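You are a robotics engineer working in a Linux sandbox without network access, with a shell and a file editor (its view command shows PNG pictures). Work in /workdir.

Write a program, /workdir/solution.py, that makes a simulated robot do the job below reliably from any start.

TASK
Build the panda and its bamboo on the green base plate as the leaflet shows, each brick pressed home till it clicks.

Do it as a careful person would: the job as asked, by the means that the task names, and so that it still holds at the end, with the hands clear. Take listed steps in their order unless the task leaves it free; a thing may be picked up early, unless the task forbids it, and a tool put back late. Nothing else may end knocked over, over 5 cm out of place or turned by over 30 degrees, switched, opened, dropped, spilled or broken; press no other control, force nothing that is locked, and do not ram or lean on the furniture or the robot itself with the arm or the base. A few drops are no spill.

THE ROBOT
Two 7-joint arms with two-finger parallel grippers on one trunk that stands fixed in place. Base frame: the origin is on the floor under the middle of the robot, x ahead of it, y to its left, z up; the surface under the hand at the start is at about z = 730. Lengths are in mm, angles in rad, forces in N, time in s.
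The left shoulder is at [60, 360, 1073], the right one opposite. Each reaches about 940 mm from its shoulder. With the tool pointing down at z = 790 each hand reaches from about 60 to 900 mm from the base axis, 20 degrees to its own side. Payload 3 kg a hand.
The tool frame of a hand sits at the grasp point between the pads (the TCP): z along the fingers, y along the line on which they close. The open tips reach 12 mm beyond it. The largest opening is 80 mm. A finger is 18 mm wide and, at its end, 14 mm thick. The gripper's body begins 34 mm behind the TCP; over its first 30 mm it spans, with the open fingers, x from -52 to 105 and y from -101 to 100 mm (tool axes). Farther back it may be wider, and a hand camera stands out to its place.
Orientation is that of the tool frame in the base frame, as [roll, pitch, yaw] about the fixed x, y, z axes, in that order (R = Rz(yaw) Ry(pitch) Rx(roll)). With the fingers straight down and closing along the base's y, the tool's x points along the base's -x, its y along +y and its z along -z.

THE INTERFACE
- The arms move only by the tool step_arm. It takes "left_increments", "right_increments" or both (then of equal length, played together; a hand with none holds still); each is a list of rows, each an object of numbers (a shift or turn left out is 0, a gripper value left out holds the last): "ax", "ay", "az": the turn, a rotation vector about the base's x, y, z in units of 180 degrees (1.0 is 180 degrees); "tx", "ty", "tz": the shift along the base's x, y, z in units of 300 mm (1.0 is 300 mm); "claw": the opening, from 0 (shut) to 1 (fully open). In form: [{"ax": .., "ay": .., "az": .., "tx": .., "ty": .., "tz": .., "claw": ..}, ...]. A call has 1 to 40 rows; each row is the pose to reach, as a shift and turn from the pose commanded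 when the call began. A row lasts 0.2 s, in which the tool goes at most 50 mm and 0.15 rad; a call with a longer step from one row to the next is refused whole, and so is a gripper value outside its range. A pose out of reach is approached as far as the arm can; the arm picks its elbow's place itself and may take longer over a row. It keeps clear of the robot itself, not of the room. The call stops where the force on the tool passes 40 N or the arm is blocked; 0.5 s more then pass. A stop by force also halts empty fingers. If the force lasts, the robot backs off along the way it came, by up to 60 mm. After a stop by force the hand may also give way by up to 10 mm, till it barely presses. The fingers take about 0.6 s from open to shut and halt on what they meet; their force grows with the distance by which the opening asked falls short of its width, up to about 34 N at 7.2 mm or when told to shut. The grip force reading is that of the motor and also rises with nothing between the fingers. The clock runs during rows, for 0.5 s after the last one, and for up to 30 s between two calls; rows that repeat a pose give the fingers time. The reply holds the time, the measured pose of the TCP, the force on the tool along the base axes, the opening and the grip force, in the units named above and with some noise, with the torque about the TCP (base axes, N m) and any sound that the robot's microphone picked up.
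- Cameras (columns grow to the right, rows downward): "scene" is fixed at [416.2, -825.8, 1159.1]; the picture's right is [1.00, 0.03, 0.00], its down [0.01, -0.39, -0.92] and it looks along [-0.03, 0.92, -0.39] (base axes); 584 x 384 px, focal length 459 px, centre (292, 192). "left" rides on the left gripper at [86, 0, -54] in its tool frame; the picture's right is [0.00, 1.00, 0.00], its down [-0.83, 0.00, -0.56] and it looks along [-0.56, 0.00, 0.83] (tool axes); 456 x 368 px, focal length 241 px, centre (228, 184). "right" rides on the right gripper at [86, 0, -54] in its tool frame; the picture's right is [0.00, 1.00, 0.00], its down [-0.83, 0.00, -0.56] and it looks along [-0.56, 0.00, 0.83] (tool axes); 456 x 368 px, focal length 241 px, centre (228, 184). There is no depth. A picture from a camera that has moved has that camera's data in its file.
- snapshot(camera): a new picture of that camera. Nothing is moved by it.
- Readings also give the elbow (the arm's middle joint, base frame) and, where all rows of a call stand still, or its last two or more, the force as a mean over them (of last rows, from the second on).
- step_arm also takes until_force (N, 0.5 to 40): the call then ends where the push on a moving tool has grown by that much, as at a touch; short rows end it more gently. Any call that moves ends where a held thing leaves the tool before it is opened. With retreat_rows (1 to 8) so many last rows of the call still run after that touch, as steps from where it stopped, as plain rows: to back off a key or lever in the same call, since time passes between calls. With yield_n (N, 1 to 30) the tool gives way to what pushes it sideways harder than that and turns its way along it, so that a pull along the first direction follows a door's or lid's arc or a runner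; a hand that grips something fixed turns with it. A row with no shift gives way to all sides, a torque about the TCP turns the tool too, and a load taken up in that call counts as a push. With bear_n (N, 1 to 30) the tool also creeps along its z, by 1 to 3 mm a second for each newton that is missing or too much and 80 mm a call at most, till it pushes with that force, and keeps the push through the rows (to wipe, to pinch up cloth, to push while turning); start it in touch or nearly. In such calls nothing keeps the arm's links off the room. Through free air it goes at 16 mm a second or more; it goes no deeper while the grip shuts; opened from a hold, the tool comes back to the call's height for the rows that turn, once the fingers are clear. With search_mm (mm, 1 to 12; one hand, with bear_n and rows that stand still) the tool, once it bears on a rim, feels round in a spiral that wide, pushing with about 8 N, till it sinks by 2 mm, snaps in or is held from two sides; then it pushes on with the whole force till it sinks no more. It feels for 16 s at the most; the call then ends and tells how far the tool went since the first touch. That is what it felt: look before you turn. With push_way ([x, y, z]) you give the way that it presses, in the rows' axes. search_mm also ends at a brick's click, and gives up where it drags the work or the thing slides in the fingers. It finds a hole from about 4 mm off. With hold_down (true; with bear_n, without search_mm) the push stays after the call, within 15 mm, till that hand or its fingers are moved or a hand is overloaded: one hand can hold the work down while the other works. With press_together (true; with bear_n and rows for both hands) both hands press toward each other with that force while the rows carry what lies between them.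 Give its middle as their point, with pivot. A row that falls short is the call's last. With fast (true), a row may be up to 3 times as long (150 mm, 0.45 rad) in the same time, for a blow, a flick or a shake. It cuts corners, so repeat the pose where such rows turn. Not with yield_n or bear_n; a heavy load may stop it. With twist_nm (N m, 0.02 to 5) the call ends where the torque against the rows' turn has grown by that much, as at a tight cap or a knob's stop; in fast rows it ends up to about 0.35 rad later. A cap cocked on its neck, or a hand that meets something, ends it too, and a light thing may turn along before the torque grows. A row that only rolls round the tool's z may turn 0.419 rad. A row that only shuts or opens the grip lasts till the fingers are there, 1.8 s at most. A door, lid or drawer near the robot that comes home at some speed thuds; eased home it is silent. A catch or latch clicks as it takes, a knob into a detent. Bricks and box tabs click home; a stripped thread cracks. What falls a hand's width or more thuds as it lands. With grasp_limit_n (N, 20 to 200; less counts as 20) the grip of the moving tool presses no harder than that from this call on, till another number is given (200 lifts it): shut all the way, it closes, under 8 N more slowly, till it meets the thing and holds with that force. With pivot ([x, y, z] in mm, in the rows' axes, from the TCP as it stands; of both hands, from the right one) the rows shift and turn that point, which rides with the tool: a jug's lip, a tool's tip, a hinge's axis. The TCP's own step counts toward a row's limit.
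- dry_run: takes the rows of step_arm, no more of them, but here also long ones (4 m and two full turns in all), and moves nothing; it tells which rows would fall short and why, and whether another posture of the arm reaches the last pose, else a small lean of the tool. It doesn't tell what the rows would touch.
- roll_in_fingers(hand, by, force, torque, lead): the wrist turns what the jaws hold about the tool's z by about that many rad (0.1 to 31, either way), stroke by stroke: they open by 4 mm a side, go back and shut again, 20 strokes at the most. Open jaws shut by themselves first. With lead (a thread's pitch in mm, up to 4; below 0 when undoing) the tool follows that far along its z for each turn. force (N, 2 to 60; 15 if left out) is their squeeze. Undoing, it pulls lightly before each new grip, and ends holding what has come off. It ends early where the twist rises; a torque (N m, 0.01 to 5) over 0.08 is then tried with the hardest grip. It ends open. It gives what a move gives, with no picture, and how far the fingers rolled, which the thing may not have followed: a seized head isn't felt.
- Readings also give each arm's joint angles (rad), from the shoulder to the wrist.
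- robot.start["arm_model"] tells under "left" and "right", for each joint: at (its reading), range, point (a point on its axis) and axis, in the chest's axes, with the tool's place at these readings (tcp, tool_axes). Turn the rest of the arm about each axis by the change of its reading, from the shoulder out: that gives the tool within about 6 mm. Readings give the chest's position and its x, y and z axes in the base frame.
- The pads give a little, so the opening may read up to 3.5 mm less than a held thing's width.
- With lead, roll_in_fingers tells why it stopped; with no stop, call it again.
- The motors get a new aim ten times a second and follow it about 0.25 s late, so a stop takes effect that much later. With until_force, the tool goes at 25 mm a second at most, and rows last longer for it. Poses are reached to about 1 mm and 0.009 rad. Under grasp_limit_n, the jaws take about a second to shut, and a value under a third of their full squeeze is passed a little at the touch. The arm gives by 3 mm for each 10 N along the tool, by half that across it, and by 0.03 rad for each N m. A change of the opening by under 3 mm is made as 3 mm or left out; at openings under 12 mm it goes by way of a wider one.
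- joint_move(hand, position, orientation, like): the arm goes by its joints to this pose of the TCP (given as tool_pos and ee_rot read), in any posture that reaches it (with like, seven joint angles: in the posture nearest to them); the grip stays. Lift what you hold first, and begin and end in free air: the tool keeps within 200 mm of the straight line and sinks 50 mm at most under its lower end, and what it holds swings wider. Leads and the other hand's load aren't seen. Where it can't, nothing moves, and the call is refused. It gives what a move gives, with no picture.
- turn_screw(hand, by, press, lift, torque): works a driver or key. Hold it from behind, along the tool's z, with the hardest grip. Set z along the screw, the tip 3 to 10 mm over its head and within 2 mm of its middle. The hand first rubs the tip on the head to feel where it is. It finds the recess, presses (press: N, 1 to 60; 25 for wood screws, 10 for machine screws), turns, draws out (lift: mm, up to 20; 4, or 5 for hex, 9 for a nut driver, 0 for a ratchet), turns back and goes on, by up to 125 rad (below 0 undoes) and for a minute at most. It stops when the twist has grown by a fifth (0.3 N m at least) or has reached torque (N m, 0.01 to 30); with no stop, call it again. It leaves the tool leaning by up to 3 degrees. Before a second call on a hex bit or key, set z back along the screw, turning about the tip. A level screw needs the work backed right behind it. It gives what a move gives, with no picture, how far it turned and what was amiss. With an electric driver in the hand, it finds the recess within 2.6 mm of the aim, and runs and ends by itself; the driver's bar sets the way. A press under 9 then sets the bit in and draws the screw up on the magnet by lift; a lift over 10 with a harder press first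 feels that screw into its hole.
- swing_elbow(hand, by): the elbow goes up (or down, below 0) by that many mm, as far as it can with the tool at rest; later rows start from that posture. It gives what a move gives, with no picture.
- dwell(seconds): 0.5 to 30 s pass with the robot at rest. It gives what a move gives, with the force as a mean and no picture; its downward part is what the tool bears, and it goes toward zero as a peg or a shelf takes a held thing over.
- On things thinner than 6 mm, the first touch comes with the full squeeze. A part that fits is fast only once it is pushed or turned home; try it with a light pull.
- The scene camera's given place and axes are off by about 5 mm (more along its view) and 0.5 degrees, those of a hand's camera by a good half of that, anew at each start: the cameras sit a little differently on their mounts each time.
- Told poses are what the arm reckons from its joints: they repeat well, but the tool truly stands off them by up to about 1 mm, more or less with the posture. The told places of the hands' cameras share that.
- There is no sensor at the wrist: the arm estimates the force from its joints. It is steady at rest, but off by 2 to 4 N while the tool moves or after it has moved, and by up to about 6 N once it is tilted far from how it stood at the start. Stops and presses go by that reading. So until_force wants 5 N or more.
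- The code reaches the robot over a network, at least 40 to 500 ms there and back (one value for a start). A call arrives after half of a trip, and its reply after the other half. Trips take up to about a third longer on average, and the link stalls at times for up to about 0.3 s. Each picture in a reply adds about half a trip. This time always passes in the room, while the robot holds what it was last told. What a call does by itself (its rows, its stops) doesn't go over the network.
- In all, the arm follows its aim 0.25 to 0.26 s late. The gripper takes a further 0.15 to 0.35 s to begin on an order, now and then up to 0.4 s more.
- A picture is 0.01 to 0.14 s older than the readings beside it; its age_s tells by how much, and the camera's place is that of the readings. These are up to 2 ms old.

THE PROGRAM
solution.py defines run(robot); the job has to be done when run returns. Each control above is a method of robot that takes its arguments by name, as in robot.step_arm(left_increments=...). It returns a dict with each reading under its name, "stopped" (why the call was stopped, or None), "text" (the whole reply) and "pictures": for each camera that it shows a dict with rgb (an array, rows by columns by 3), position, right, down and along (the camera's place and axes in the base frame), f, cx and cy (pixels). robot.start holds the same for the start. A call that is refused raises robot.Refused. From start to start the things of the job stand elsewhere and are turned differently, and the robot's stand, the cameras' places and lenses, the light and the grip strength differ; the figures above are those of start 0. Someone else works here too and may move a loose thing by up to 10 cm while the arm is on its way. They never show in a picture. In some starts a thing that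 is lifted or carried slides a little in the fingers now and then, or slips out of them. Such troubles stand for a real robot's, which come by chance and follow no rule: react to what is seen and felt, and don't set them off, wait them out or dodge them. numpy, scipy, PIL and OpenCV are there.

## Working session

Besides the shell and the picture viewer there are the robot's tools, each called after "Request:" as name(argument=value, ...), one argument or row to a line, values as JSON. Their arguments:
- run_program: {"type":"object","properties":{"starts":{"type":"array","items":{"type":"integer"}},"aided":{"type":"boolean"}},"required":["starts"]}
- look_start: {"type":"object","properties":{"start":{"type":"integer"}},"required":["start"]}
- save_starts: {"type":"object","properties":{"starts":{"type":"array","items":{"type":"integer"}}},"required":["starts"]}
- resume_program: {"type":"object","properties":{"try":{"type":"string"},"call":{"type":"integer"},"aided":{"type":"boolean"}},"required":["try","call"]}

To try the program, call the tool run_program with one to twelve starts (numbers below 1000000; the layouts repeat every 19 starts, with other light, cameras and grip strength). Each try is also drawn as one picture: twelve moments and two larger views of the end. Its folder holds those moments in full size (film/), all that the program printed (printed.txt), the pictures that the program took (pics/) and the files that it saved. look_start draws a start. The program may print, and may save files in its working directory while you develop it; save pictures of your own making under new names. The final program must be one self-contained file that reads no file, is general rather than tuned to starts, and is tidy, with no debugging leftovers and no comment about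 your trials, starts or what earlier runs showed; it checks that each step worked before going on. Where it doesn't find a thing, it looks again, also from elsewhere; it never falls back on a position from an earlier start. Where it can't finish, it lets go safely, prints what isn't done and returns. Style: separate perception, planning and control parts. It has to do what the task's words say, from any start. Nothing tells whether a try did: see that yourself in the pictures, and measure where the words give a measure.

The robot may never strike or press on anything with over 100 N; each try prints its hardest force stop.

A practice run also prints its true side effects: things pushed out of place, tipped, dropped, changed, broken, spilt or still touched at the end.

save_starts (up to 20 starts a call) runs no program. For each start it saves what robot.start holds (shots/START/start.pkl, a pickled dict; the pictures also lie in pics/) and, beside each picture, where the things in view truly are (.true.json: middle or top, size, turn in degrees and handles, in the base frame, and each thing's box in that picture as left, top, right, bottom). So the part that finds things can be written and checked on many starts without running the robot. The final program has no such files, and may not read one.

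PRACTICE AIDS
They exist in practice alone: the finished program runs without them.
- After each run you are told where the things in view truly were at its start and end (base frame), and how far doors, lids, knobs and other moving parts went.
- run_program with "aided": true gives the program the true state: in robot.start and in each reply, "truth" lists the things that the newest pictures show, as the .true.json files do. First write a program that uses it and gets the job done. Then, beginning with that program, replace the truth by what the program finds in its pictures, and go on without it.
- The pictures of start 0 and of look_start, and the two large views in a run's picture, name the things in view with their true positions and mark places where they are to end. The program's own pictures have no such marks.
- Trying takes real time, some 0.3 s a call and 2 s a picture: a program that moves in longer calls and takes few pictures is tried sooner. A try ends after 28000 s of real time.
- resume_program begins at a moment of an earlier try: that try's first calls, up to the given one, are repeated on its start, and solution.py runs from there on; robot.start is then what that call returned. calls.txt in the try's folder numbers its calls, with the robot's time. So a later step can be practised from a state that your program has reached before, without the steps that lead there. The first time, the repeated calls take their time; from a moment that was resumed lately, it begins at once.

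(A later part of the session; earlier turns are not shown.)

```bash
cd /workdir; ls; ls runs | tail -8; grep -h TRIAL runs/036_*/log.txt | head -120
```

```text
al.py
base.py
debug.py
dev.py
ed.py
exp1.py
exp2.py
exp3.py
hs.py
lat.py
lat2.py
lean.py
lg
loc.py
loc2.py
mk.sh
net
pics
res.py
runs
sheet.py
shots
solution.py
src
st
start0
t.py
t2.py
unused.py
v
x_bear.py
x_head.py
x_lean.py
x_press.py
x_pry.py
x_q.py
x_reach.py
x_res.py
x_retreat.py
x_stick.py
035_start79
035_start85
035_start87
035_start94
036_start43
036_start51
036_start75
036_start78
 149.5 TRIAL dz -1.2 tips 0.1 w 30.9 30.9 F 19 [(9, 0.0)]
 164.7 TRIAL dz 0.5 tips 1.9 w 30.8 30.8 F 19 [(9, 0.0)]
 179.8 TRIAL dz 0.5 tips 1.8 w 30.8 30.9 F 19 [(9, 0.0)]
 194.1 TRIAL dz -0.4 tips 0.5 w 30.2 30.2 F 19 [(9, 0.0)]
 208.9 TRIAL dz -0.8 tips 0.5 w 30.4 30.4 F 5 [(9, 0.0)]
 224.0 TRIAL dz -0.8 tips 0.3 w 30.9 30.9 F 19 [(9, 0.0)]
 238.2 TRIAL dz -0.8 tips 0.3 w 30.2 30.2 F 5 [(9, 0.0)]
 253.5 TRIAL dz -1.2 tips 0.4 w 30.9 30.9 F 19 [(9, 0.0)]
 268.0 TRIAL dz -0.8 tips 0.4 w 30.9 30.9 F 19 [(9, 0.0)]
 282.6 TRIAL dz -1.2 tips 0.3 w 30.2 30.2 F 19 [(9, 0.0)]
 297.5 TRIAL dz 0.0 tips 1.1 w 30.2 30.2 F 19 [(9, 0.0)]
 312.5 TRIAL dz 0.0 tips 1.5 w 30.9 30.9 F 19 [(9, 0.0)]
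 327.9 TRIAL dz -0.8 tips 0.7 w 30.9 30.9 F 19 [(9, 0.0)]
 342.0 TRIAL dz 0.0 tips 0.9 w 31.1 31.1 F 5 [(9, 0.0)]
 355.8 TRIAL dz -0.8 tips 0.5 w 30.2 30.2 F 5 [(9, 0.0)]
 369.8 TRIAL dz 0.0 tips 0.8 w 30.2 30.2 F 5 [(9, 0.0)]
 383.7 TRIAL dz -0.8 tips 0.4 w 30.9 30.9 F 19 [(9, 0.0)]
 398.9 TRIAL dz 0.5 tips 2.0 w 30.9 31.1 F 19 [(9, 0.0)]
 413.5 TRIAL dz -0.4 tips 0.7 w 30.8 30.8 F 19 [(9, 0.0)]
 429.1 TRIAL dz -0.8 tips 0.3 w 30.9 30.9 F 19 [(9, 0.0)]
 444.3 TRIAL dz -0.8 tips 0.6 w 31.1 31.1 F 19 [(9, 0.0)]
 458.9 TRIAL dz -0.8 tips 0.3 w 30.9 30.9 F 5 [(9, 0.0)]
 121.0 TRIAL dz -0.4 tips 0.7 w 30.8 30.8 F 19 [(9, 0.0)]
 135.4 TRIAL dz -0.8 tips 0.2 w 30.8 30.8 F 19 [(9, 0.0)]
 149.7 TRIAL dz 0.5 tips 1.9 w 30.8 30.8 F 19 [(9, 0.0)]
 163.6 TRIAL dz 0.0 tips 1.1 w 30.8 30.8 F 5 [(9, 0.0)]
 177.2 TRIAL dz -0.4 tips 0.9 w 30.0 30.0 F 5 [(9, 0.0)]
 192.1 TRIAL dz -0.8 tips 0.8 w 30.0 30.0 F 19 [(9, 0.0)]
 205.1 TRIAL dz 0.5 tips 1.0 w 30.8 30.8 F 5 [(9, 0.0)]
 219.7 TRIAL dz 0.5 tips 2.3 w 30.8 30.8 F 19 [(9, 0.0)]
 234.4 TRIAL dz -0.8 tips 0.5 w 30.8 30.8 F 19 [(9, 0.0)]
 249.1 TRIAL dz -1.2 tips 0.2 w 30.8 30.8 F 5 [(9, 0.0)]
 261.4 TRIAL dz 0.0 tips 1.7 w 30.8 30.8 F 5 [(9, 0.0)]
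 275.4 TRIAL dz -1.2 tips 0.2 w 30.8 30.8 F 5 [(9, 0.0)]
 289.0 TRIAL dz -0.4 tips 0.4 w 30.0 30.0 F 5 [(9, 0.0)]
 303.9 TRIAL dz -0.8 tips 0.7 w 30.8 30.8 F 19 [(9, 0.0)]
 318.8 TRIAL dz -0.8 tips 0.0 w 30.0 30.0 F 19 [(9, 0.0)]
 333.3 TRIAL dz 0.0 tips 0.6 w 30.8 30.8 F 19 [(9, 0.0)]
 346.7 TRIAL dz 0.0 tips 0.6 w 30.4 30.4 F 19 [(9, 0.0)]
 360.8 TRIAL dz 0.5 tips 1.5 w 30.8 30.8 F 19 [(9, 0.0)]
 376.4 TRIAL dz -0.8 tips 0.5 w 30.8 30.8 F 19 [(9, 0.0)]
 391.0 TRIAL dz -1.2 tips 0.2 w 30.8 30.8 F 5 [(9, 0.0)]
 405.3 TRIAL dz 0.0 tips 1.0 w 30.8 30.8 F 19 [(9, 0.0)]
 419.3 TRIAL dz -0.8 tips 0.4 w 30.8 30.8 F 5 [(9, 0.0)]
 432.7 TRIAL dz -0.4 tips 1.0 w 30.8 30.8 F 5 [(9, 0.0)]
 135.9 TRIAL dz -0.8 tips 0.5 w 30.8 30.8 F 19 [(9, 0.0)]
 152.7 TRIAL dz -0.8 tips 0.4 w 30.8 30.8 F 19 [(9, 0.0)]
 169.7 TRIAL dz -0.4 tips 0.6 w 30.8 30.8 F 19 [(9, 0.0)]
 186.4 TRIAL dz -0.8 tips 0.6 w 30.8 30.7 F 5 [(9, 0.0)]
 203.5 TRIAL dz 0.0 tips 1.2 w 30.2 30.2 F 19 [(9, 0.0)]
 219.5 TRIAL dz 0.0 tips 1.2 w 30.7 30.7 F 5 [(9, 0.0)]
 236.0 TRIAL dz -0.8 tips 0.3 w 30.7 30.7 F 19 [(9, 0.0)]
 252.2 TRIAL dz -0.8 tips 0.4 w 30.8 30.8 F 5 [(9, 0.0)]
 269.0 TRIAL dz -0.8 tips 0.9 w 30.7 30.7 F 19 [(9, 0.0)]
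 285.4 TRIAL dz 0.5 tips 2.0 w 30.8 30.8 F 19 [(9, 0.0)]
 302.3 TRIAL dz -0.8 tips 0.5 w 30.7 30.7 F 19 [(9, 0.0)]
 319.2 TRIAL dz 0.5 tips 2.1 w 30.8 30.7 F 19 [(9, 0.0)]
 335.3 TRIAL dz -0.4 tips 0.6 w 30.3 30.3 F 19 [(9, 0.0)]
 351.9 TRIAL dz -0.8 tips 0.4 w 30.8 30.8 F 19 [(9, 0.0)]
 368.1 TRIAL dz 0.5 tips 0.9 w 30.2 30.2 F 5 [(9, 0.0)]
 384.1 TRIAL dz -0.8 tips 0.3 w 30.7 30.7 F 19 [(9, 0.0)]
 399.9 TRIAL dz -1.2 tips 0.4 w 30.7 30.7 F 5 [(9, 0.0)]
 416.3 TRIAL dz -0.4 tips 1.3 w 30.2 30.2 F 5 [(9, 0.0)]
 433.2 TRIAL dz -0.8 tips 0.5 w 30.7 30.7 F 19 [(9, 0.0)]
 449.7 TRIAL dz -1.2 tips 0.4 w 30.7 30.7 F 5 [(9, 0.0)]
 465.6 TRIAL dz 0.5 tips 2.6 w 30.7 30.7 F 19 [(9, 0.0)]
 483.2 TRIAL dz -1.2 tips 0.4 w 30.8 30.8 F 5 [(9, 0.0)]
 499.3 TRIAL dz 0.0 tips 1.1 w 30.7 30.8 F 5 [(9, 0.0)]
 139.6 TRIAL dz -1.2 tips 0.7 w 30.7 30.9 F 19 [(9, 0.0)]
 158.7 TRIAL dz -0.4 tips 0.6 w 30.2 30.2 F 19 [(9, 0.0)]
 176.6 TRIAL dz -0.4 tips 0.5 w 30.9 30.9 F 5 [(9, 0.0)]
 194.9 TRIAL dz -0.8 tips 0.4 w 30.9 30.9 F 19 [(9, 0.0)]
 212.7 TRIAL dz -1.2 tips 0.4 w 30.7 30.7 F 5 [(9, 0.0)]
 230.1 TRIAL dz -0.8 tips 0.4 w 30.9 30.9 F 5 [(9, 0.0)]
 246.8 TRIAL dz 0.0 tips 1.8 w 30.2 30.2 F 5 [(9, 0.0)]
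 265.2 TRIAL dz -0.8 tips 0.5 w 30.2 30.2 F 5 [(9, 0.0)]
 284.0 TRIAL dz -1.2 tips 0.4 w 30.7 30.7 F 19 [(9, 0.0)]
 354.3 TRIAL dz 0.0 tips 0.5 w 30.9 30.9 F 19 [(9, 0.0)]
 373.1 TRIAL dz 0.0 tips 1.3 w 31.0 31.0 F 5 [(9, 0.0)]
 391.0 TRIAL dz 0.5 tips 2.2 w 30.9 30.9 F 5 [(9, 0.0)]
 409.4 TRIAL dz -0.4 tips 0.6 w 30.7 30.7 F 19 [(9, 0.0)]
 427.1 TRIAL dz -0.4 tips 0.8 w 30.9 30.9 F 5 [(9, 0.0)]
 444.5 TRIAL dz 0.0 tips 1.5 w 30.2 30.2 F 5 [(9, 0.0)]
 463.0 TRIAL dz 0.5 tips 1.3 w 30.9 30.9 F 19 [(9, 0.0)]
 481.0 TRIAL dz 0.0 tips 1.3 w 30.9 30.9 F 19 [(9, 0.0)]
 498.6 TRIAL dz -0.4 tips 0.9 w 30.9 30.9 F 5 [(9, 0.0)]
 516.7 TRIAL dz 0.5 tips 2.4 w 30.9 30.9 F 19 [(9, 0.0)]
 534.4 TRIAL dz -0.4 tips 0.5 w 30.7 30.7 F 5 [(9, 0.0)]
 553.1 TRIAL dz 0.5 tips 1.8 w 30.7 30.7 F 19 [(9, 0.0)]
```

```bash
cd /workdir; cat x_stick.py; wc -l src/*; cat mk.sh; cat debug.py
```

```text
# experiment: does a thin plate cling to the opened fingers?
import random
def _xbuild(b):
    b.explore(); _S['t0'] = 1e9; _S['limit'] = 30
    rng = random.Random(int(b.scene.plate[0, 3] * 1000)); sc = b.scene
    def trial(i):
        if b.mislaid:
            (kind, near), b.mislaid = b.mislaid, None
            b.hunt(kind, near)
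        brick = min((x for x in sc.loose if x.kind == WHITE_PLATE), key=lambda x: np.linalg.norm(x.pose[:2, 3] - HANDY_PLACE))
        move = b.any_move_with([brick]); move = move and b.approach(move, LEAFLET[0])
        if not move: return
        arm = move.arm
        if not brick.shifted or brick.tumbled:
            b.pick(move); b.put_down(arm, move.up); return
        dz = rng.choice([-1.2, -0.8, -0.8, -0.4, 0, 0.5])
        move = move._replace(pick=raised(move.pick, dz)); b.pick(move); at = arm.tool; w = arm.opening
        arm.rise(20); b.check_held(arm)
        force = rng.choice([5, 19, 19])
        arm.feel_along([raised(at, 3), raised(at, -14)], 1.6, force)
        w2 = arm.opening; laid = arm.tool @ arm.held; res = []
        arm.kind = arm.held = None
        for gap in (9, 9, 14, 20, 30):
            arm.set_fingers(w2 + gap); arm.rise(25); 
            if res: arm.look()
            arm.set_fingers(0); res.append((gap, round(arm.opening, 1)))
            if arm.opening < 5: break
            arm.feel_along([raised(at, -4)], 3, 5)
        log('TRIAL dz %.1f tips %.1f w %.1f %.1f F %d' % (dz, at[2, 3] - 12 - sc.level, w, w2, force), res)
        sc.loose.append(LooseBrick([Sighting(WHITE_PLATE, flat_pose(*laid[:2, 3], sc.level, yaw_of(laid)), SURE)])); sc.loose[-1].shifted = True; b.mislaid = None
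    for i in range(24): b.attempt(trial, i)
Builder.build = _xbuild
   203 src/a_model.py
   313 src/b_edges.py
   151 src/c_colour.py
   122 src/d_table.py
   316 src/e_locate.py
   172 src/h_path.py
   336 src/i_grips.py
   175 src/m_arm.py
   227 src/n_scout.py
   402 src/o_builder.py
  2417 total
#!/bin/bash
# mk.sh [final]: builds solution.py from src
cd /workdir
python3 - "$1" <<'PY'
import glob,sys
s='\n\n\n'.join(open(f).read().strip('\n') for f in sorted(glob.glob('src/[a-y]_*.py')))+'\n'
if sys.argv[1]!='final': s+=open('debug.py').read()
if sys.argv[1] not in ('','final'): s+=open(sys.argv[1]).read()
open('solution.py','w').write(s)
PY
mkdir -p /tmp/imp && cd /tmp/imp && python3 -c "import runpy; runpy.run_path('/workdir/solution.py')" && python3 -m pyflakes /workdir/solution.py 2>/dev/null | head


# ---------------- development logging (not part of the final program) ----------------
import pickle, sys, time, zlib
np.set_printoptions(precision=1, suppress=True, linewidth=200)
_K = np.array([1, 1, 1, 1e3, 1e3, 1e3])
_S = dict(t=0, views=[], b=None, calls=0, ctx=None)
_LOG = open('log.txt', 'w')
def log(*a):
    print('%6.1f' % _S['t'], *a, file=_LOG); _LOG.flush()
def _wrap(owner, name, after):
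    f = owner[name] if isinstance(owner, dict) else getattr(owner, name)
    def g(*a, **k):
        r = f(*a, **k); after(r, *a, **k); return r
    owner.__setitem__(name, g) if isinstance(owner, dict) else setattr(owner, name, g)
def _read(arm, reply):
    _S['t'] = reply['time']
    if _S.get('t0') == 0: _S['t0'] = _S['t']
    if _S['t'] > _S.get('t0', 1e9) + _S.get('patience', 420): raise SystemExit('seat takes too long')
    if reply.get('heard'): log('   HEARD', reply['heard'])
    if reply.get('heard') and 'pop' in reply['heard']: log('   text', [l for l in reply['text'].split('\n') if 'pop' in l or 'click' in l])
    if reply.get('stopped') and 'as much as was asked' not in reply['stopped']: log('   STOP', reply['stopped'][:200])
_read0 = Arm.read
Arm.read = lambda a, r: (_read(a, r), _read0(a, r))[1]
def _look(v, arm):
    sc = _S['b'].scene
    v.n = len(_S['views']); _S['views'].append(v.n)
    with open('views.pkl', 'ab') as f:
        pickle.dump(dict(n=v.n, png=cv2.imencode('.png', v.rgb)[1], f=v.focal, cx=v.centre[0] + .5, cy=v.centre[1] + .5, tool=v.tool, mount=arm.mount, opening=arm.opening, side=arm.side,
            by=sys._getframe(2).f_code.co_name, kind=arm.kind and arm.kind.name, held=arm.held, plate=sc.plate, seats=len(sc.seats), level=sc.level, tint=arm.tint, t=_S['t']), f)
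_wrap(Arm, 'look', _look)
_wrap(Arm, 'reaches', lambda r, arm, *g: r or log('   unreachable', arm.side, [(x[:3, 3], round(np.degrees(unwound(arm, x)[6] - easy_yaw(arm, x[:3, 3]))), round(180 - np.degrees(tilt_of(x))), round(float(strain(arm, x)), 1)) for x in g], _S.get('text', '')[27:150]))
def _feel(r, arm, targets, step, force, opening=None):
    target = targets[-1]
    log('   feel', force, 'touch' if r else 'free', 'left', (arm.tool - target)[:3, 3], 'F', arm.force, 'w', arm.opening, *_rel(arm))
def _rel(arm):
    if arm.kind and _S['ctx'] is not None:
        d = inverse(_S['fit'] @ seat_pose(_S['ctx'])) @ arm.tool @ arm.held
        if np.abs(d[:3, 3]).max() < 50:
            R = _S['fit'] @ seat_pose(_S['ctx']); R = flat_pose(0, 0, 0, yaw_of(arm.tool))[:3, :3].T @ R[:3, :3]
            return 'rel', R @ d[:3, 3], np.r_[(R @ d[:3, 2])[:2], wrapped(yaw_of(d), np.pi / 2)] * 1e3
    return ()
_wrap(Arm, 'feel_along', _feel)
_wrap(Arm, 'set_fingers', lambda r, arm, o: log('   fingers', o, arm.opening))
_wrap(Arm, 'follow', lambda r, arm, path, opening=None: r or log('   SHORT', arm.side, difference(arm.tool, path[-1]) * _K, arm.tool[:3, 3]))
G = globals()
_wrap(G, 'identify_loose', lambda s, v, m, t, b: log(' #%d identify' % v.n, b.kind.name, '->', *([s.kind.name if s.kind != b.kind else '', s.pose[:3, 3], difference(s.pose, b.pose) * _K] if s else ['NONE'])))
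_wrap(G, 'locate_held', lambda f, v, k, h: log(' #%d held' % v.n, '%.2f' % f.support, difference(inverse(v.tool) @ f.pose, h) * _K))
def _build(f, v, seats, plate, *a, **k):
    if f: _S['fit'] = f.pose
    log(' #%d build' % v.n, f and '%.2f' % f.support, f and difference(f.pose, plate) * _K)
_locate_build0 = locate_build
_wrap(G, 'locate_build', _build)
_wrap(G, 'solve_mount', lambda r, shots, m, l: log('mount', [round(f.support, 2) for _, f in shots], difference(inverse(m) @ r[0], np.eye(4)) * _K, r[1][:3, 3], np.degrees(yaw_of(r[1])), 'discord %.1f' % r[2]))
_wrap(Scene, 'upright_bricks', lambda r, sc, looks: log('stock', len(r), 'of', 19 - len(sc.seats), *['%s(%d %d %d q%.1f%s)' % (b.kind.name[0].upper() + b.kind.name[-9:-6] + 'p' * (b.kind.height < 9), *b.pose[:3, 3], b.quality, ' t%d' % np.degrees(tilt_of(b.pose)) if is_aslant(b.pose) else '') for b in r]))
_wrap(Builder, 'choose_move', lambda r, b, seat: r and log(' move', r.arm.side, r.brick.kind.name, 'direct' if r.place is not None else 'RELOCATE', r.pick[:3, 3], 'w', r.width, 'lean', round(180 - np.degrees(tilt_of(r.pick))), 'up', r.up))
_wrap(Builder, 'explore', lambda r, b: pickle.dump(b.scene.table.__dict__ | {'places': None, '_widened': {}}, open('table.pkl', 'wb')))
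_fit_brick = Builder.fill
def _state(b):
    sc = b.scene
    return dict(calls=_S['calls'], arms=[{k: getattr(a, k) for k in ('side', 'sign', 'shoulder', 'aim', 'mount', 'tint', 'parked')} for a in b.arms],
        tools=[a.tool for a in b.arms], openings=[a.opening for a in b.arms], level=sc.level, plate=sc.plate, seats=len(sc.seats),
        loose=[[(s.kind.name, s.pose, s.quality) for s in x.sightings.values()] for x in sc.loose])
def _fb(self, seat):
    pickle.dump(_state(self), open('state%d.pkl' % LEAFLET.index(seat), 'wb')); _S['setbacks'] = 0
    _S['t0'] = _S['t']; _S['ctx'] = seat; _S['fit'] = self.scene.plate; log('== seat', LEAFLET.index(seat), seat.kind.name, 'cpu %.0f' % time.process_time(), time.strftime('%H:%M:%S'), 'call', _S['calls']); _fit_brick(self, seat)
Builder.fill = _fb
_init = Setback.__init__
def _sb(self, m):
    log('SETBACK', m); _init(self, m); _S['setbacks'] = _S.get('setbacks', 0) + 1
    if _S['setbacks'] > _S.get('limit', 6): raise SystemExit('too many setbacks')
Setback.__init__ = _sb
_binit = Builder.__init__
class _Counted:
    def __init__(self, robot): self._r = robot
    def __getattr__(self, name):
        f = getattr(self._r, name)
        if name in ('start', 'Refused'): return f
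        def g(*a, **k):
            _S['calls'] += 1; r = f(*a, **k); _S['text'] = r['text']
            if name != 'step_arm' and r.get('heard'): log('   HEARD in', name, r['heard'])
            return r
        return g
def _bi(self, robot): _S['b'] = self; _binit(self, _Counted(robot))
Builder.__init__ = _bi
def _played(r, arm, poses, opening=None, **k):
    if sys._getframe(2).f_code.co_name in ('press_held', 'lower_onto') or 'bear_n' in k: log('   ', sys._getframe(2).f_code.co_name.replace('knead', 'bear'), arm.force, *_rel(arm))
_wrap(Arm, 'play', _played)
_wrap(G, 'search_build', lambda f, v, s, p, h=None: log(' #%d SEARCH' % v.n, f and difference(f.pose, p) * _K))
_wrap(Builder, 'pick', lambda r, b, m: _S.__setitem__('picked', m.arm.held))
_wrap(Scene, 'stray_places', lambda r, sc, looks, kind, near, reach: log(' strays', kind.name, [v.n for v, _ in looks], 'near', near, reach, *r[:5]))
_wrap(G, 'locate_stray', lambda r, looks, kind, place, tilt, could: log('  stray fit', kind.name, place, r and ('%.2f' % r.quality, middle_of(kind, r.pose), 'z', r.pose[:3, 2] * 10)))
_wrap(Scout, 'examine', lambda r, b, kind, place, on_build=False: log(' EXAMINE', r, on_build))
_wrap(G, 'hangs', lambda r, v, *a: log(' #%d HANGS' % v.n, r))
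_wrap(Builder, 'press_with_fingertips', lambda r, b, arm, seat, extra: r is None or log('   tipheight %.1f' % r, LEAFLET.index(seat), extra, 'owed', b.clicks_owed()))
_wrap(Arm, 'knead', lambda r, arm, touch, give, force, shift=(): log('   knead', force, 'h %.1f' % r, (arm.tool - arm.aim)[:3, 3], 'lean', round(180 - np.degrees(tilt_of(touch))), *shift))
_wrap(G, 'panda_lean', lambda r, v, s, p, h=None: (h is None or np.linalg.norm(r) > .7) and log(' #%d LEAN' % v.n, (r @ p[:3, :3])[:2]))
_wrap(G, 'soon_shut_in', lambda r, sc, arms: r and log('   SHUTIN', [(b.kind.name, b.pose[:2, 3]) for b in r]))
_wrap(G, 'laying', lambda r, kind, held, width, up: log('   laying', up, r[1], 'lean', round(180 - np.degrees(tilt_of(r[0]))), (r[0] @ held)[:3, 2] * 10))
_build0 = Builder.build
def _build1(b):
    try: _build0(b)
    except Exception:
        import traceback; log('CRASH', traceback.format_exc()); print(traceback.format_exc()[-600:]); raise
    log('== seat 19 end 2x2 x')
Builder.build = _build1
```

```bash
cd /workdir; cat src/o_builder.py
```

```text
# ======================================================================================
# Control: handling the bricks
# ======================================================================================

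LOOK_HEIGHT = 45.0          # of the hand over its grip, for the close look
NEIGHBOUR_GAP = 2.5         # kept to the bricks beside a seat on the way down
NEIGHBOUR_PUSH = 0.5        # then they serve as a guide
HOME_HEIGHT = 1.3           # heights of a brick over its seat: what counts as home,
ENGAGED_HEIGHT = 2.0        # and up to which it surely has the studs in it
STUD_FORCE = 2.3            # that it takes to push one stud in
GRIP_HOLDS = 27.0           # under a harder push a brick slides in the fingers
LIGHTEST_PRESS, HARDEST_PRESS = 18.0, 30.0
UPRIGHT_WITHIN = 1.2        # how far the panda's top may seem to stand off its place
ROCK_ANGLE = 0.018
SEARCH_OFFSETS = ((0, 0), (-1, 0), (1, 0), (0, 1), (0, -1), (-2, 0), (2, 0))    # along the hand's x and y


class Builder(Scout):
    def __init__(self, robot):
        super().__init__(robot)
        self.mislaid = None                 # the kind of a brick that is out of the stock, and where it was last
        self.upset = False                  # by a setback that is yet to be made good
        self.leaning = False                # the panda, when it was last looked at
        self.lean_allowed = UPRIGHT_WITHIN + 0.3    # before a brick is set on it; grows, lest a false reading halt the job
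        self.tried = []                     # picks that have been begun and haven't ended with a brick in the fingers
        self.counted = self.debt = 0        # seated bricks and clicks owed, when the list of sounds was begun

    # ---- Taking a brick and putting it down --------------------------------------------

    def first_in_reach(self, moves, most):
        moves = (move for move in moves if not any(is_near(move.pick, pick) for pick in self.tried[:-1]))
        for move in islice(unlike(moves, same_move), most):
            if self.can_reach(move.arm, *(goal for goal in (move.pick, move.place) if goal is not None)):
                return move
        return None

    def any_move_with(self, bricks):
        """A move that takes one of these bricks, wherever to."""
        for daring, brick in product((False, True), bricks):
            for arms, most in ((self.arms, 6), (self.arms[:1], 30), (self.arms[1:], 30)):
                move = self.first_in_reach(loose_moves(self.scene, brick, arms, daring), most)
                if move:
                    return move
        return None

    def choose_move(self, seat):
        """The next move towards filling the seat: right or clear away a brick, take one straight to the seat, or shift one."""
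        scene, arms = self.scene, self.arms
        scene.sort_out()
        for brick in scene.loose:
            move = brick.tumbled and (self.first_in_reach(rolling_moves(scene, brick, arms), 6) or self.any_move_with([brick]))
            if move:
                return move
        move = self.any_move_with(soon_shut_in(scene, arms))
        if move:
            return move
        bricks = sorted((brick for brick in scene.loose if brick.kind == seat.kind and not brick.spare and not brick.tumbled),
                        key=lambda brick: np.linalg.norm(brick.pose[:2, 3] - scene.plate[:2, 3]))
        for brick in bricks:
            move = self.first_in_reach(direct_moves(scene, seat, brick, arms), 6)
            if move:
                return move
        move = bricks and self.any_move_with(in_the_way(scene, seat) + bricks)
        if move:
            return move
        scene.loose = [brick for brick in scene.loose if brick not in bricks[:1]]
        self.mislaid, self.tried = (seat.kind, (bricks[0].pose if bricks else scene.plate)[:3, 3]), []
        return None

    def approach(self, move, seat):
        """Brings the hand over the brick for a close look. Gives the move as that corrects it, or None if it needs a new plan."""
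        scene, arm, old = self.scene, move.arm, move.brick
        self.tried.append(move.pick)
        self.go(arm, raised(move.pick, LOOK_HEIGHT), move.opening)
        if old.tumbled:
            return move
        view = arm.look()
        sighting = identify_loose(view, colour_maps(view, arm.tint), scene.table, old)
        scene.loose.remove(old)
        if sighting is None:
            self.mislaid = old.kind, old.pose[:3, 3]
            return None
        brick = LooseBrick([sighting])
        scene.loose.append(brick)
        if brick.kind != old.kind:
            return None
        if move.place is None:
            daring = not Room(scene, brick).admits(move.pick, move.width, move.opening)
            moves = loose_moves(scene, brick, [arm], daring)
        else:
            moves = direct_moves(scene, seat, brick, [arm])
        for new in islice(moves, 60):
            change = difference(new.pick, move.pick)
            if np.linalg.norm(change[:3]) < 14 and np.linalg.norm(change[3:]) < 0.3:
                return new
        return None

    def pick(self, move):
        arm, brick = move.arm, move.brick
        self.scene.loose.remove(brick)
        self.mislaid = brick.kind, brick.pose[:3, 3]
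        touched = arm.feel_along([raised(move.pick, 26), move.pick], 5, 7, move.opening)
        if touched and arm.tool[2, 3] > move.pick[2, 3] + 2:
            raise Setback("a finger met something on its way down")
        arm.set_fingers(0)
        if not move.width - 4.5 - 3 * brick.tumbled < arm.opening < move.opening - 2 * PICK_GAP + 2:
            raise Setback("the fingers missed the brick")
        arm.kind, arm.held = brick.kind, inverse(arm.tool) @ brick.pose
        if arm.opening < move.width + 1:    # else it is caught askew, by its corners
            arm.held = squared_in_fingers(arm.kind, arm.held)
        self.tried = []

    def check_held(self, arm):
        """Looks at the brick in the fingers. Gives the view."""
        if arm.opening < PITCH - 4:
            arm.kind = arm.held = None
            raise Setback("the brick slipped out of the fingers")
        view = arm.look()
        arm.held = inverse(arm.tool) @ locate_held(view, arm.kind, arm.held).pose
        if is_thin(arm.kind):
            arm.held = squared_in_fingers(arm.kind, arm.held)
        return view

    def put_down(self, arm, up):
        """Lays the held brick on a free part of the mat, with this direction of it up."""
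        scene, kind = self.scene, arm.kind
        over_spot, exact = laying(kind, arm.held, round(arm.opening), up)
        tools = islice(unlike(put_downs(scene, arm, over_spot, self.arms), same_posture), 30)
        tool = next((tool for tool in tools if self.can_reach(arm, tool)), None)
        if tool is None:
            raise Setback("there is no room to put the brick down")
        self.go(arm, raised(tool, 20))
        arm.feel_along([raised(tool, -5 if exact else -1)], 3, 5)
        laid = arm.tool @ arm.held
        self.mislaid = kind, laid[:3, 3]
        self.release(arm)
        if exact and up[2] > 0.9:
            scene.loose.append(LooseBrick([Sighting(kind, flat_pose(*laid[:2, 3], scene.level, yaw_of(laid)), SURE)]))
            scene.loose[-1].shifted = True
            self.mislaid = None

    def release(self, arm):
        arm.kind = arm.held = None
        arm.set_fingers(min(arm.opening + 2 * RELEASE_GAP + 1, FULL_OPENING))
        arm.rise(25)

    # ---- Seating a brick ---------------------------------------------------------------

    def clicks_owed(self):
        """How many seated bricks haven't clicked, or have come loose again with a pop. Below 0 once the held one clicks."""
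        return self.debt + len(self.scene.seats) - self.counted + self.sounds.count("pop") - self.sounds.count("click")

    def clicked_last(self):
        return self.sounds[-1:] == ["click"]

    def settle(self):
        """Begins a new list of sounds. Joints that popped one by one may have shut with a single click."""
        self.debt = int(np.clip(self.clicks_owed(), 0, self.debt + (not self.clicked_last())))
        self.counted = len(self.scene.seats)
        self.sounds.clear()

    def sight_seat(self, arm, seat, hover):
        """Brings the held brick to this offset from its seat and looks at both. Gives the seat's pose; None if out of reach."""
        scene = self.scene
        for _ in range(4):
            ways = seat_ways(scene, seat, arm)
            tools = [pose(hover) @ scene.plate @ local @ inverse(arm.held) for local in ways]
            index = next((i for i, tool in enumerate(tools) if is_near(tool, arm.tool)
                          or self.can_reach(arm, pose(-hover) @ tool)), None)
            if index is None:
                return None
            if not is_near(tools[index], arm.tool):
                self.go(arm, tools[index])
            view = self.check_held(arm)
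            fit = locate_build(view, scene.seats, scene.plate, arm.hidden_with_load(view))
            if fit is None:
                self.find_build(arm)
                continue
            scene.set_plate(fit.pose)
            if seat in PANDA_BODY:
                lean = panda_lean(view, scene.seats, fit.pose, arm.hidden_with_load(view))
                self.leaning = np.linalg.norm(lean) > self.lean_allowed
            if any(local is ways[index] for local in seat_ways(scene, seat, arm)):
                return fit.pose @ ways[index]
        return None

    def lower_onto(self, arm, home, away):
        """Brings the held brick down to just over the studs, and steers out the arm's own error.

        Tells whether the way down was free.
        """
        aside, tool = (pose(away * gap) @ home @ inverse(arm.held) for gap in (NEIGHBOUR_GAP, -NEIGHBOUR_PUSH))
        if arm.feel_along([raised(aside, arm.tool[2, 3] - tool[2, 3] - 4), raised(aside, 12), raised(tool, 9)], 5, 7):
            return False
        for height in (8, 7, 6):
            steps = arm.trim_steps(raised(tool, height))
            if not np.delete(steps, 2).any():
                break
            arm.play([nudged(arm.aim, steps)])
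        return True

    def press_held(self, arm, seat, home):
        """Presses the held brick straight towards its home pose, and ends resting lightly on it.

        If a large brick doesn't sink, rocking eases it onto the studs.
        """
        needed, give = STUD_FORCE * studs_under(seat), arm.give(home) + slant_of(self.scene, seat, home)
        touch, force = raised(arm.aim, 2 - arm.height_over(home)), np.clip(needed + 10, 16, GRIP_HOLDS)
        arm.feel_along([touch, pose((force + 10) * give) @ touch], 1.6, force)
        for corner in ((1, 1), (-1, -1), (1, -1), (-1, 1)):
            height = arm.height_over(home)
            if self.clicks_owed() < 0 or height < HOME_HEIGHT or needed < GRIP_HOLDS / 2:
                break
            rocked = home @ pose(rotation=turn(ROCK_ANGLE * np.array([*corner, 0]))) @ inverse(home)
            arm.feel_along([pose((force - 3) * give) @ raised(rocked @ touch, height - 2)], 2.5, 35)
        if arm.load(give) > 4:
            arm.play([pose((2 - arm.load(give)) * give) @ arm.aim] * 2)

    def is_engaged(self, arm, home):
        """Whether the pressed brick has the studs in it. In doubt it is lifted a little, to see if the build comes along."""
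        if self.clicks_owed() < 0:
            return True
        self.check_held(arm)
        height = arm.height_over(home)
        if -3 < height < ENGAGED_HEIGHT:
            return True
        scene, pressed = self.scene, arm.tool
        arm.play([raised(arm.aim, 8 + pressed[2, 3] - arm.aim[2, 3])] * 2)
        view = arm.look()
        carried = arm.tool @ inverse(pressed) @ scene.plate
        if not hangs(view, scene.seats, scene.plate, carried, (arm.tool @ arm.held)[:3, 3], arm.hidden_with_load(view)):
            return False
        arm.feel_along([raised(arm.aim, -11)], 2, 8)
        return True

    def pressing_spots(self, arm, seat):
        """Poses in which this hand's fingertips can press on a seated brick; none if it is covered or out of reach."""
        return next((tools for tools in islice(pressing_ways(self.scene, seat, arm), 4)
                     if same_posture(tools[0], arm.tool) or self.can_reach(arm, *tools)), ())

    def press_with_fingertips(self, arm, seat, extra):
        """Presses on a seated brick spot by spot, till it is down and no click is owed. Gives its height over the seat."""
        force, height = min(max(STUD_FORCE * studs_under(seat) + 8, LIGHTEST_PRESS) + extra, HARDEST_PRESS), None
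        for tool in self.pressing_spots(arm, seat):
            self.go(arm, raised(tool, 10), 0)
            height = arm.knead(tool, arm.give(tool) + slant_of(self.scene, seat, tool), force)
            if self.clicks_owed() <= 0 and height < HOME_HEIGHT:
                break
        return height

    def press_home(self, arm, seat, home):
        """Lets go of a brick that is on its studs. Unless it has clicked and is down, the fingertips press it home."""
        scene, height = self.scene, arm.height_over(home)
        scene.seats += (seat,)
        self.mislaid = None
        self.release(arm)
        for extra in (0, 6):
            if height > HOME_HEIGHT or (self.clicks_owed() > 0 and not (extra and self.clicked_last())):
                felt = self.press_with_fingertips(arm, seat, extra)
                height = height if felt is None else felt
        if height > ENGAGED_HEIGHT + 1.4 or (self.clicks_owed() > 0 and not -3 < height < ENGAGED_HEIGHT + 0.6):
            scene.seats, self.mislaid = scene.seats[:-1], (seat.kind, home[:3, 3])
            raise Setback("the brick didn't go onto its studs")

    def press_upright(self, lean):
        """Presses on the raised side of the leaning panda, and takes its top back towards its place."""
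        scene, shift = self.scene, -lean * min(1, 5 / np.linalg.norm(lean))
        body = [seat for seat in scene.seats if seat in PANDA_BODY]
        body.sort(key=lambda seat: (scene.plate @ seat_pose(seat))[:3, 3] @ unit(lean) - 8 * seat.layer)
        for seat, arm in product(body, sorted(self.arms, key=lambda arm: arm.parked)):
            for tool in self.pressing_spots(arm, seat)[:1]:
                self.go(arm, pose(lean) @ raised(tool, 12), 0)
                arm.knead(pose(lean) @ tool, arm.give(tool) + unit(shift) / 30, LIGHTEST_PRESS + 2, shift)
                return

    def straighten(self):
        """Looks whether the panda leans, and presses it upright for as long as that helps."""
        before = np.inf
        for _ in range(6):
            lean = self.sight_lean()
            self.leaning = np.linalg.norm(lean) > UPRIGHT_WITHIN
            if not self.leaning or np.linalg.norm(lean) > before - 0.3:
                return
            self.press_upright(lean)
            before = np.linalg.norm(lean)

    def mend(self, extra):
        """Sets the panda upright, then presses on the bricks that lie open, the latest first, till no click is owed."""
        if PANDA_BODY[1] in self.scene.seats:
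            self.straighten()
        for seat in reversed(self.scene.seats):
            for arm in sorted(self.arms, key=lambda arm: arm.parked):
                if self.clicks_owed() <= 0 or self.press_with_fingertips(arm, seat, extra) is not None:
                    break
        self.settle()

    def seat_held(self, arm, seat):
        """Tells whether the held brick went onto its seat. If not, it is still held."""
        away, rise = neighbour_side(self.scene, seat)
        hover = away * NEIGHBOUR_GAP + (0, 0, max(22, rise + 8))
        self.settle()
        for offset in SEARCH_OFFSETS:
            home = self.sight_seat(arm, seat, hover)
            if home is None or self.leaning:
                break
            if self.lower_onto(arm, pose(flat_pose(0, 0, 0, yaw_of(arm.tool))[:3, :2] @ (offset - arm.bias)) @ home, away):
                self.press_held(arm, seat, home)
                if self.is_engaged(arm, home):
                    arm.bias = np.clip(arm.bias - np.multiply(offset, 0.45), -0.9, 0.9)
                    self.press_home(arm, seat, home)
                    return True
            arm.rise(hover[2] - arm.height_over(home) + arm.tool[2, 3] - arm.aim[2, 3])
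        return False

    # ---- The job -----------------------------------------------------------------------

    def advance(self, seat):
        """One move towards filling the seat."""
        if self.leaning:
            self.straighten()
            self.leaning, self.lean_allowed = False, self.lean_allowed + 0.5
        if self.mislaid:
            (kind, near), self.mislaid = self.mislaid, None
            self.hunt(kind, near)
        move = self.choose_move(seat)
        move = move and self.approach(move, seat)
        if move:
            self.pick(move)
            if move.place is None or not self.seat_held(move.arm, seat):
                self.put_down(move.arm, move.up)

    def recover(self):
        """After a setback, gets the working hand empty and into free air."""
        for arm in self.arms:
            if arm.kind:
                arm.rise(30)
                if arm.was_stopped:
                    self.find_build(arm)
                self.put_down(arm, upper_face(arm.tool @ arm.held))
            elif not arm.parked:
                if self.mislaid:
                    self.mislaid = self.mislaid[0], arm.tool[:3, 3]
                self.release(arm)
                if arm.was_stopped:
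                    self.find_build(arm)
            arm.was_stopped = False
        self.upset = False

    def attempt(self, action, *arguments):
        """Does a part of the job. A setback in it is made good before the next."""
        try:
            if self.upset:
                self.recover()
            action(*arguments)
        except self.setbacks as setback:
            print(f"Setback: {setback}.")
            self.upset = True

    def fill(self, seat):
        for _ in range(25):
            self.attempt(self.advance, seat)
            if seat in self.scene.seats:
                return
        raise Setback(f"the {seat.kind.name} of step {seat.step} couldn't be fitted")

    def build(self):
        self.explore()
        for seat in LEAFLET:
            self.fill(seat)
            if self.clicks_owed() > 0 or seat is LEAFLET[-1]:
                self.attempt(self.mend, 0)
        for _ in range(2):
            if self.clicks_owed() > 0 or self.upset:
                self.attempt(self.mend, 6)

    def withdraw(self):
        """Lays down what a hand still holds, and takes both hands away from the work."""
        for arm in sorted(self.arms, key=lambda arm: arm.parked):
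            if arm.kind:
                with suppress(*self.setbacks):
                    self.recover()
            if arm.kind:
                with suppress(*self.setbacks):
                    arm.feel_along([raised(arm.aim, -min(190, arm.height_over(self.scene.plate) + 10))], 5, 5)
                    self.release(arm)
            with suppress(*self.setbacks):
                self.park(arm)


def run(robot):
    builder = Builder(robot)
    try:
        builder.build()
    except Exception as trouble:
        print(f"Giving up: {trouble}.")
    builder.withdraw()
    for seat in LEAFLET[len(builder.scene.seats):]:
        print(f"Not done: the {seat.kind.name} of step {seat.step}.")
    if builder.clicks_owed() > 0:
        print(f"Not done: the click of {builder.clicks_owed()} of the bricks that are in place.")
    if builder.leaning:
        print("Not done: the panda leans.")
```

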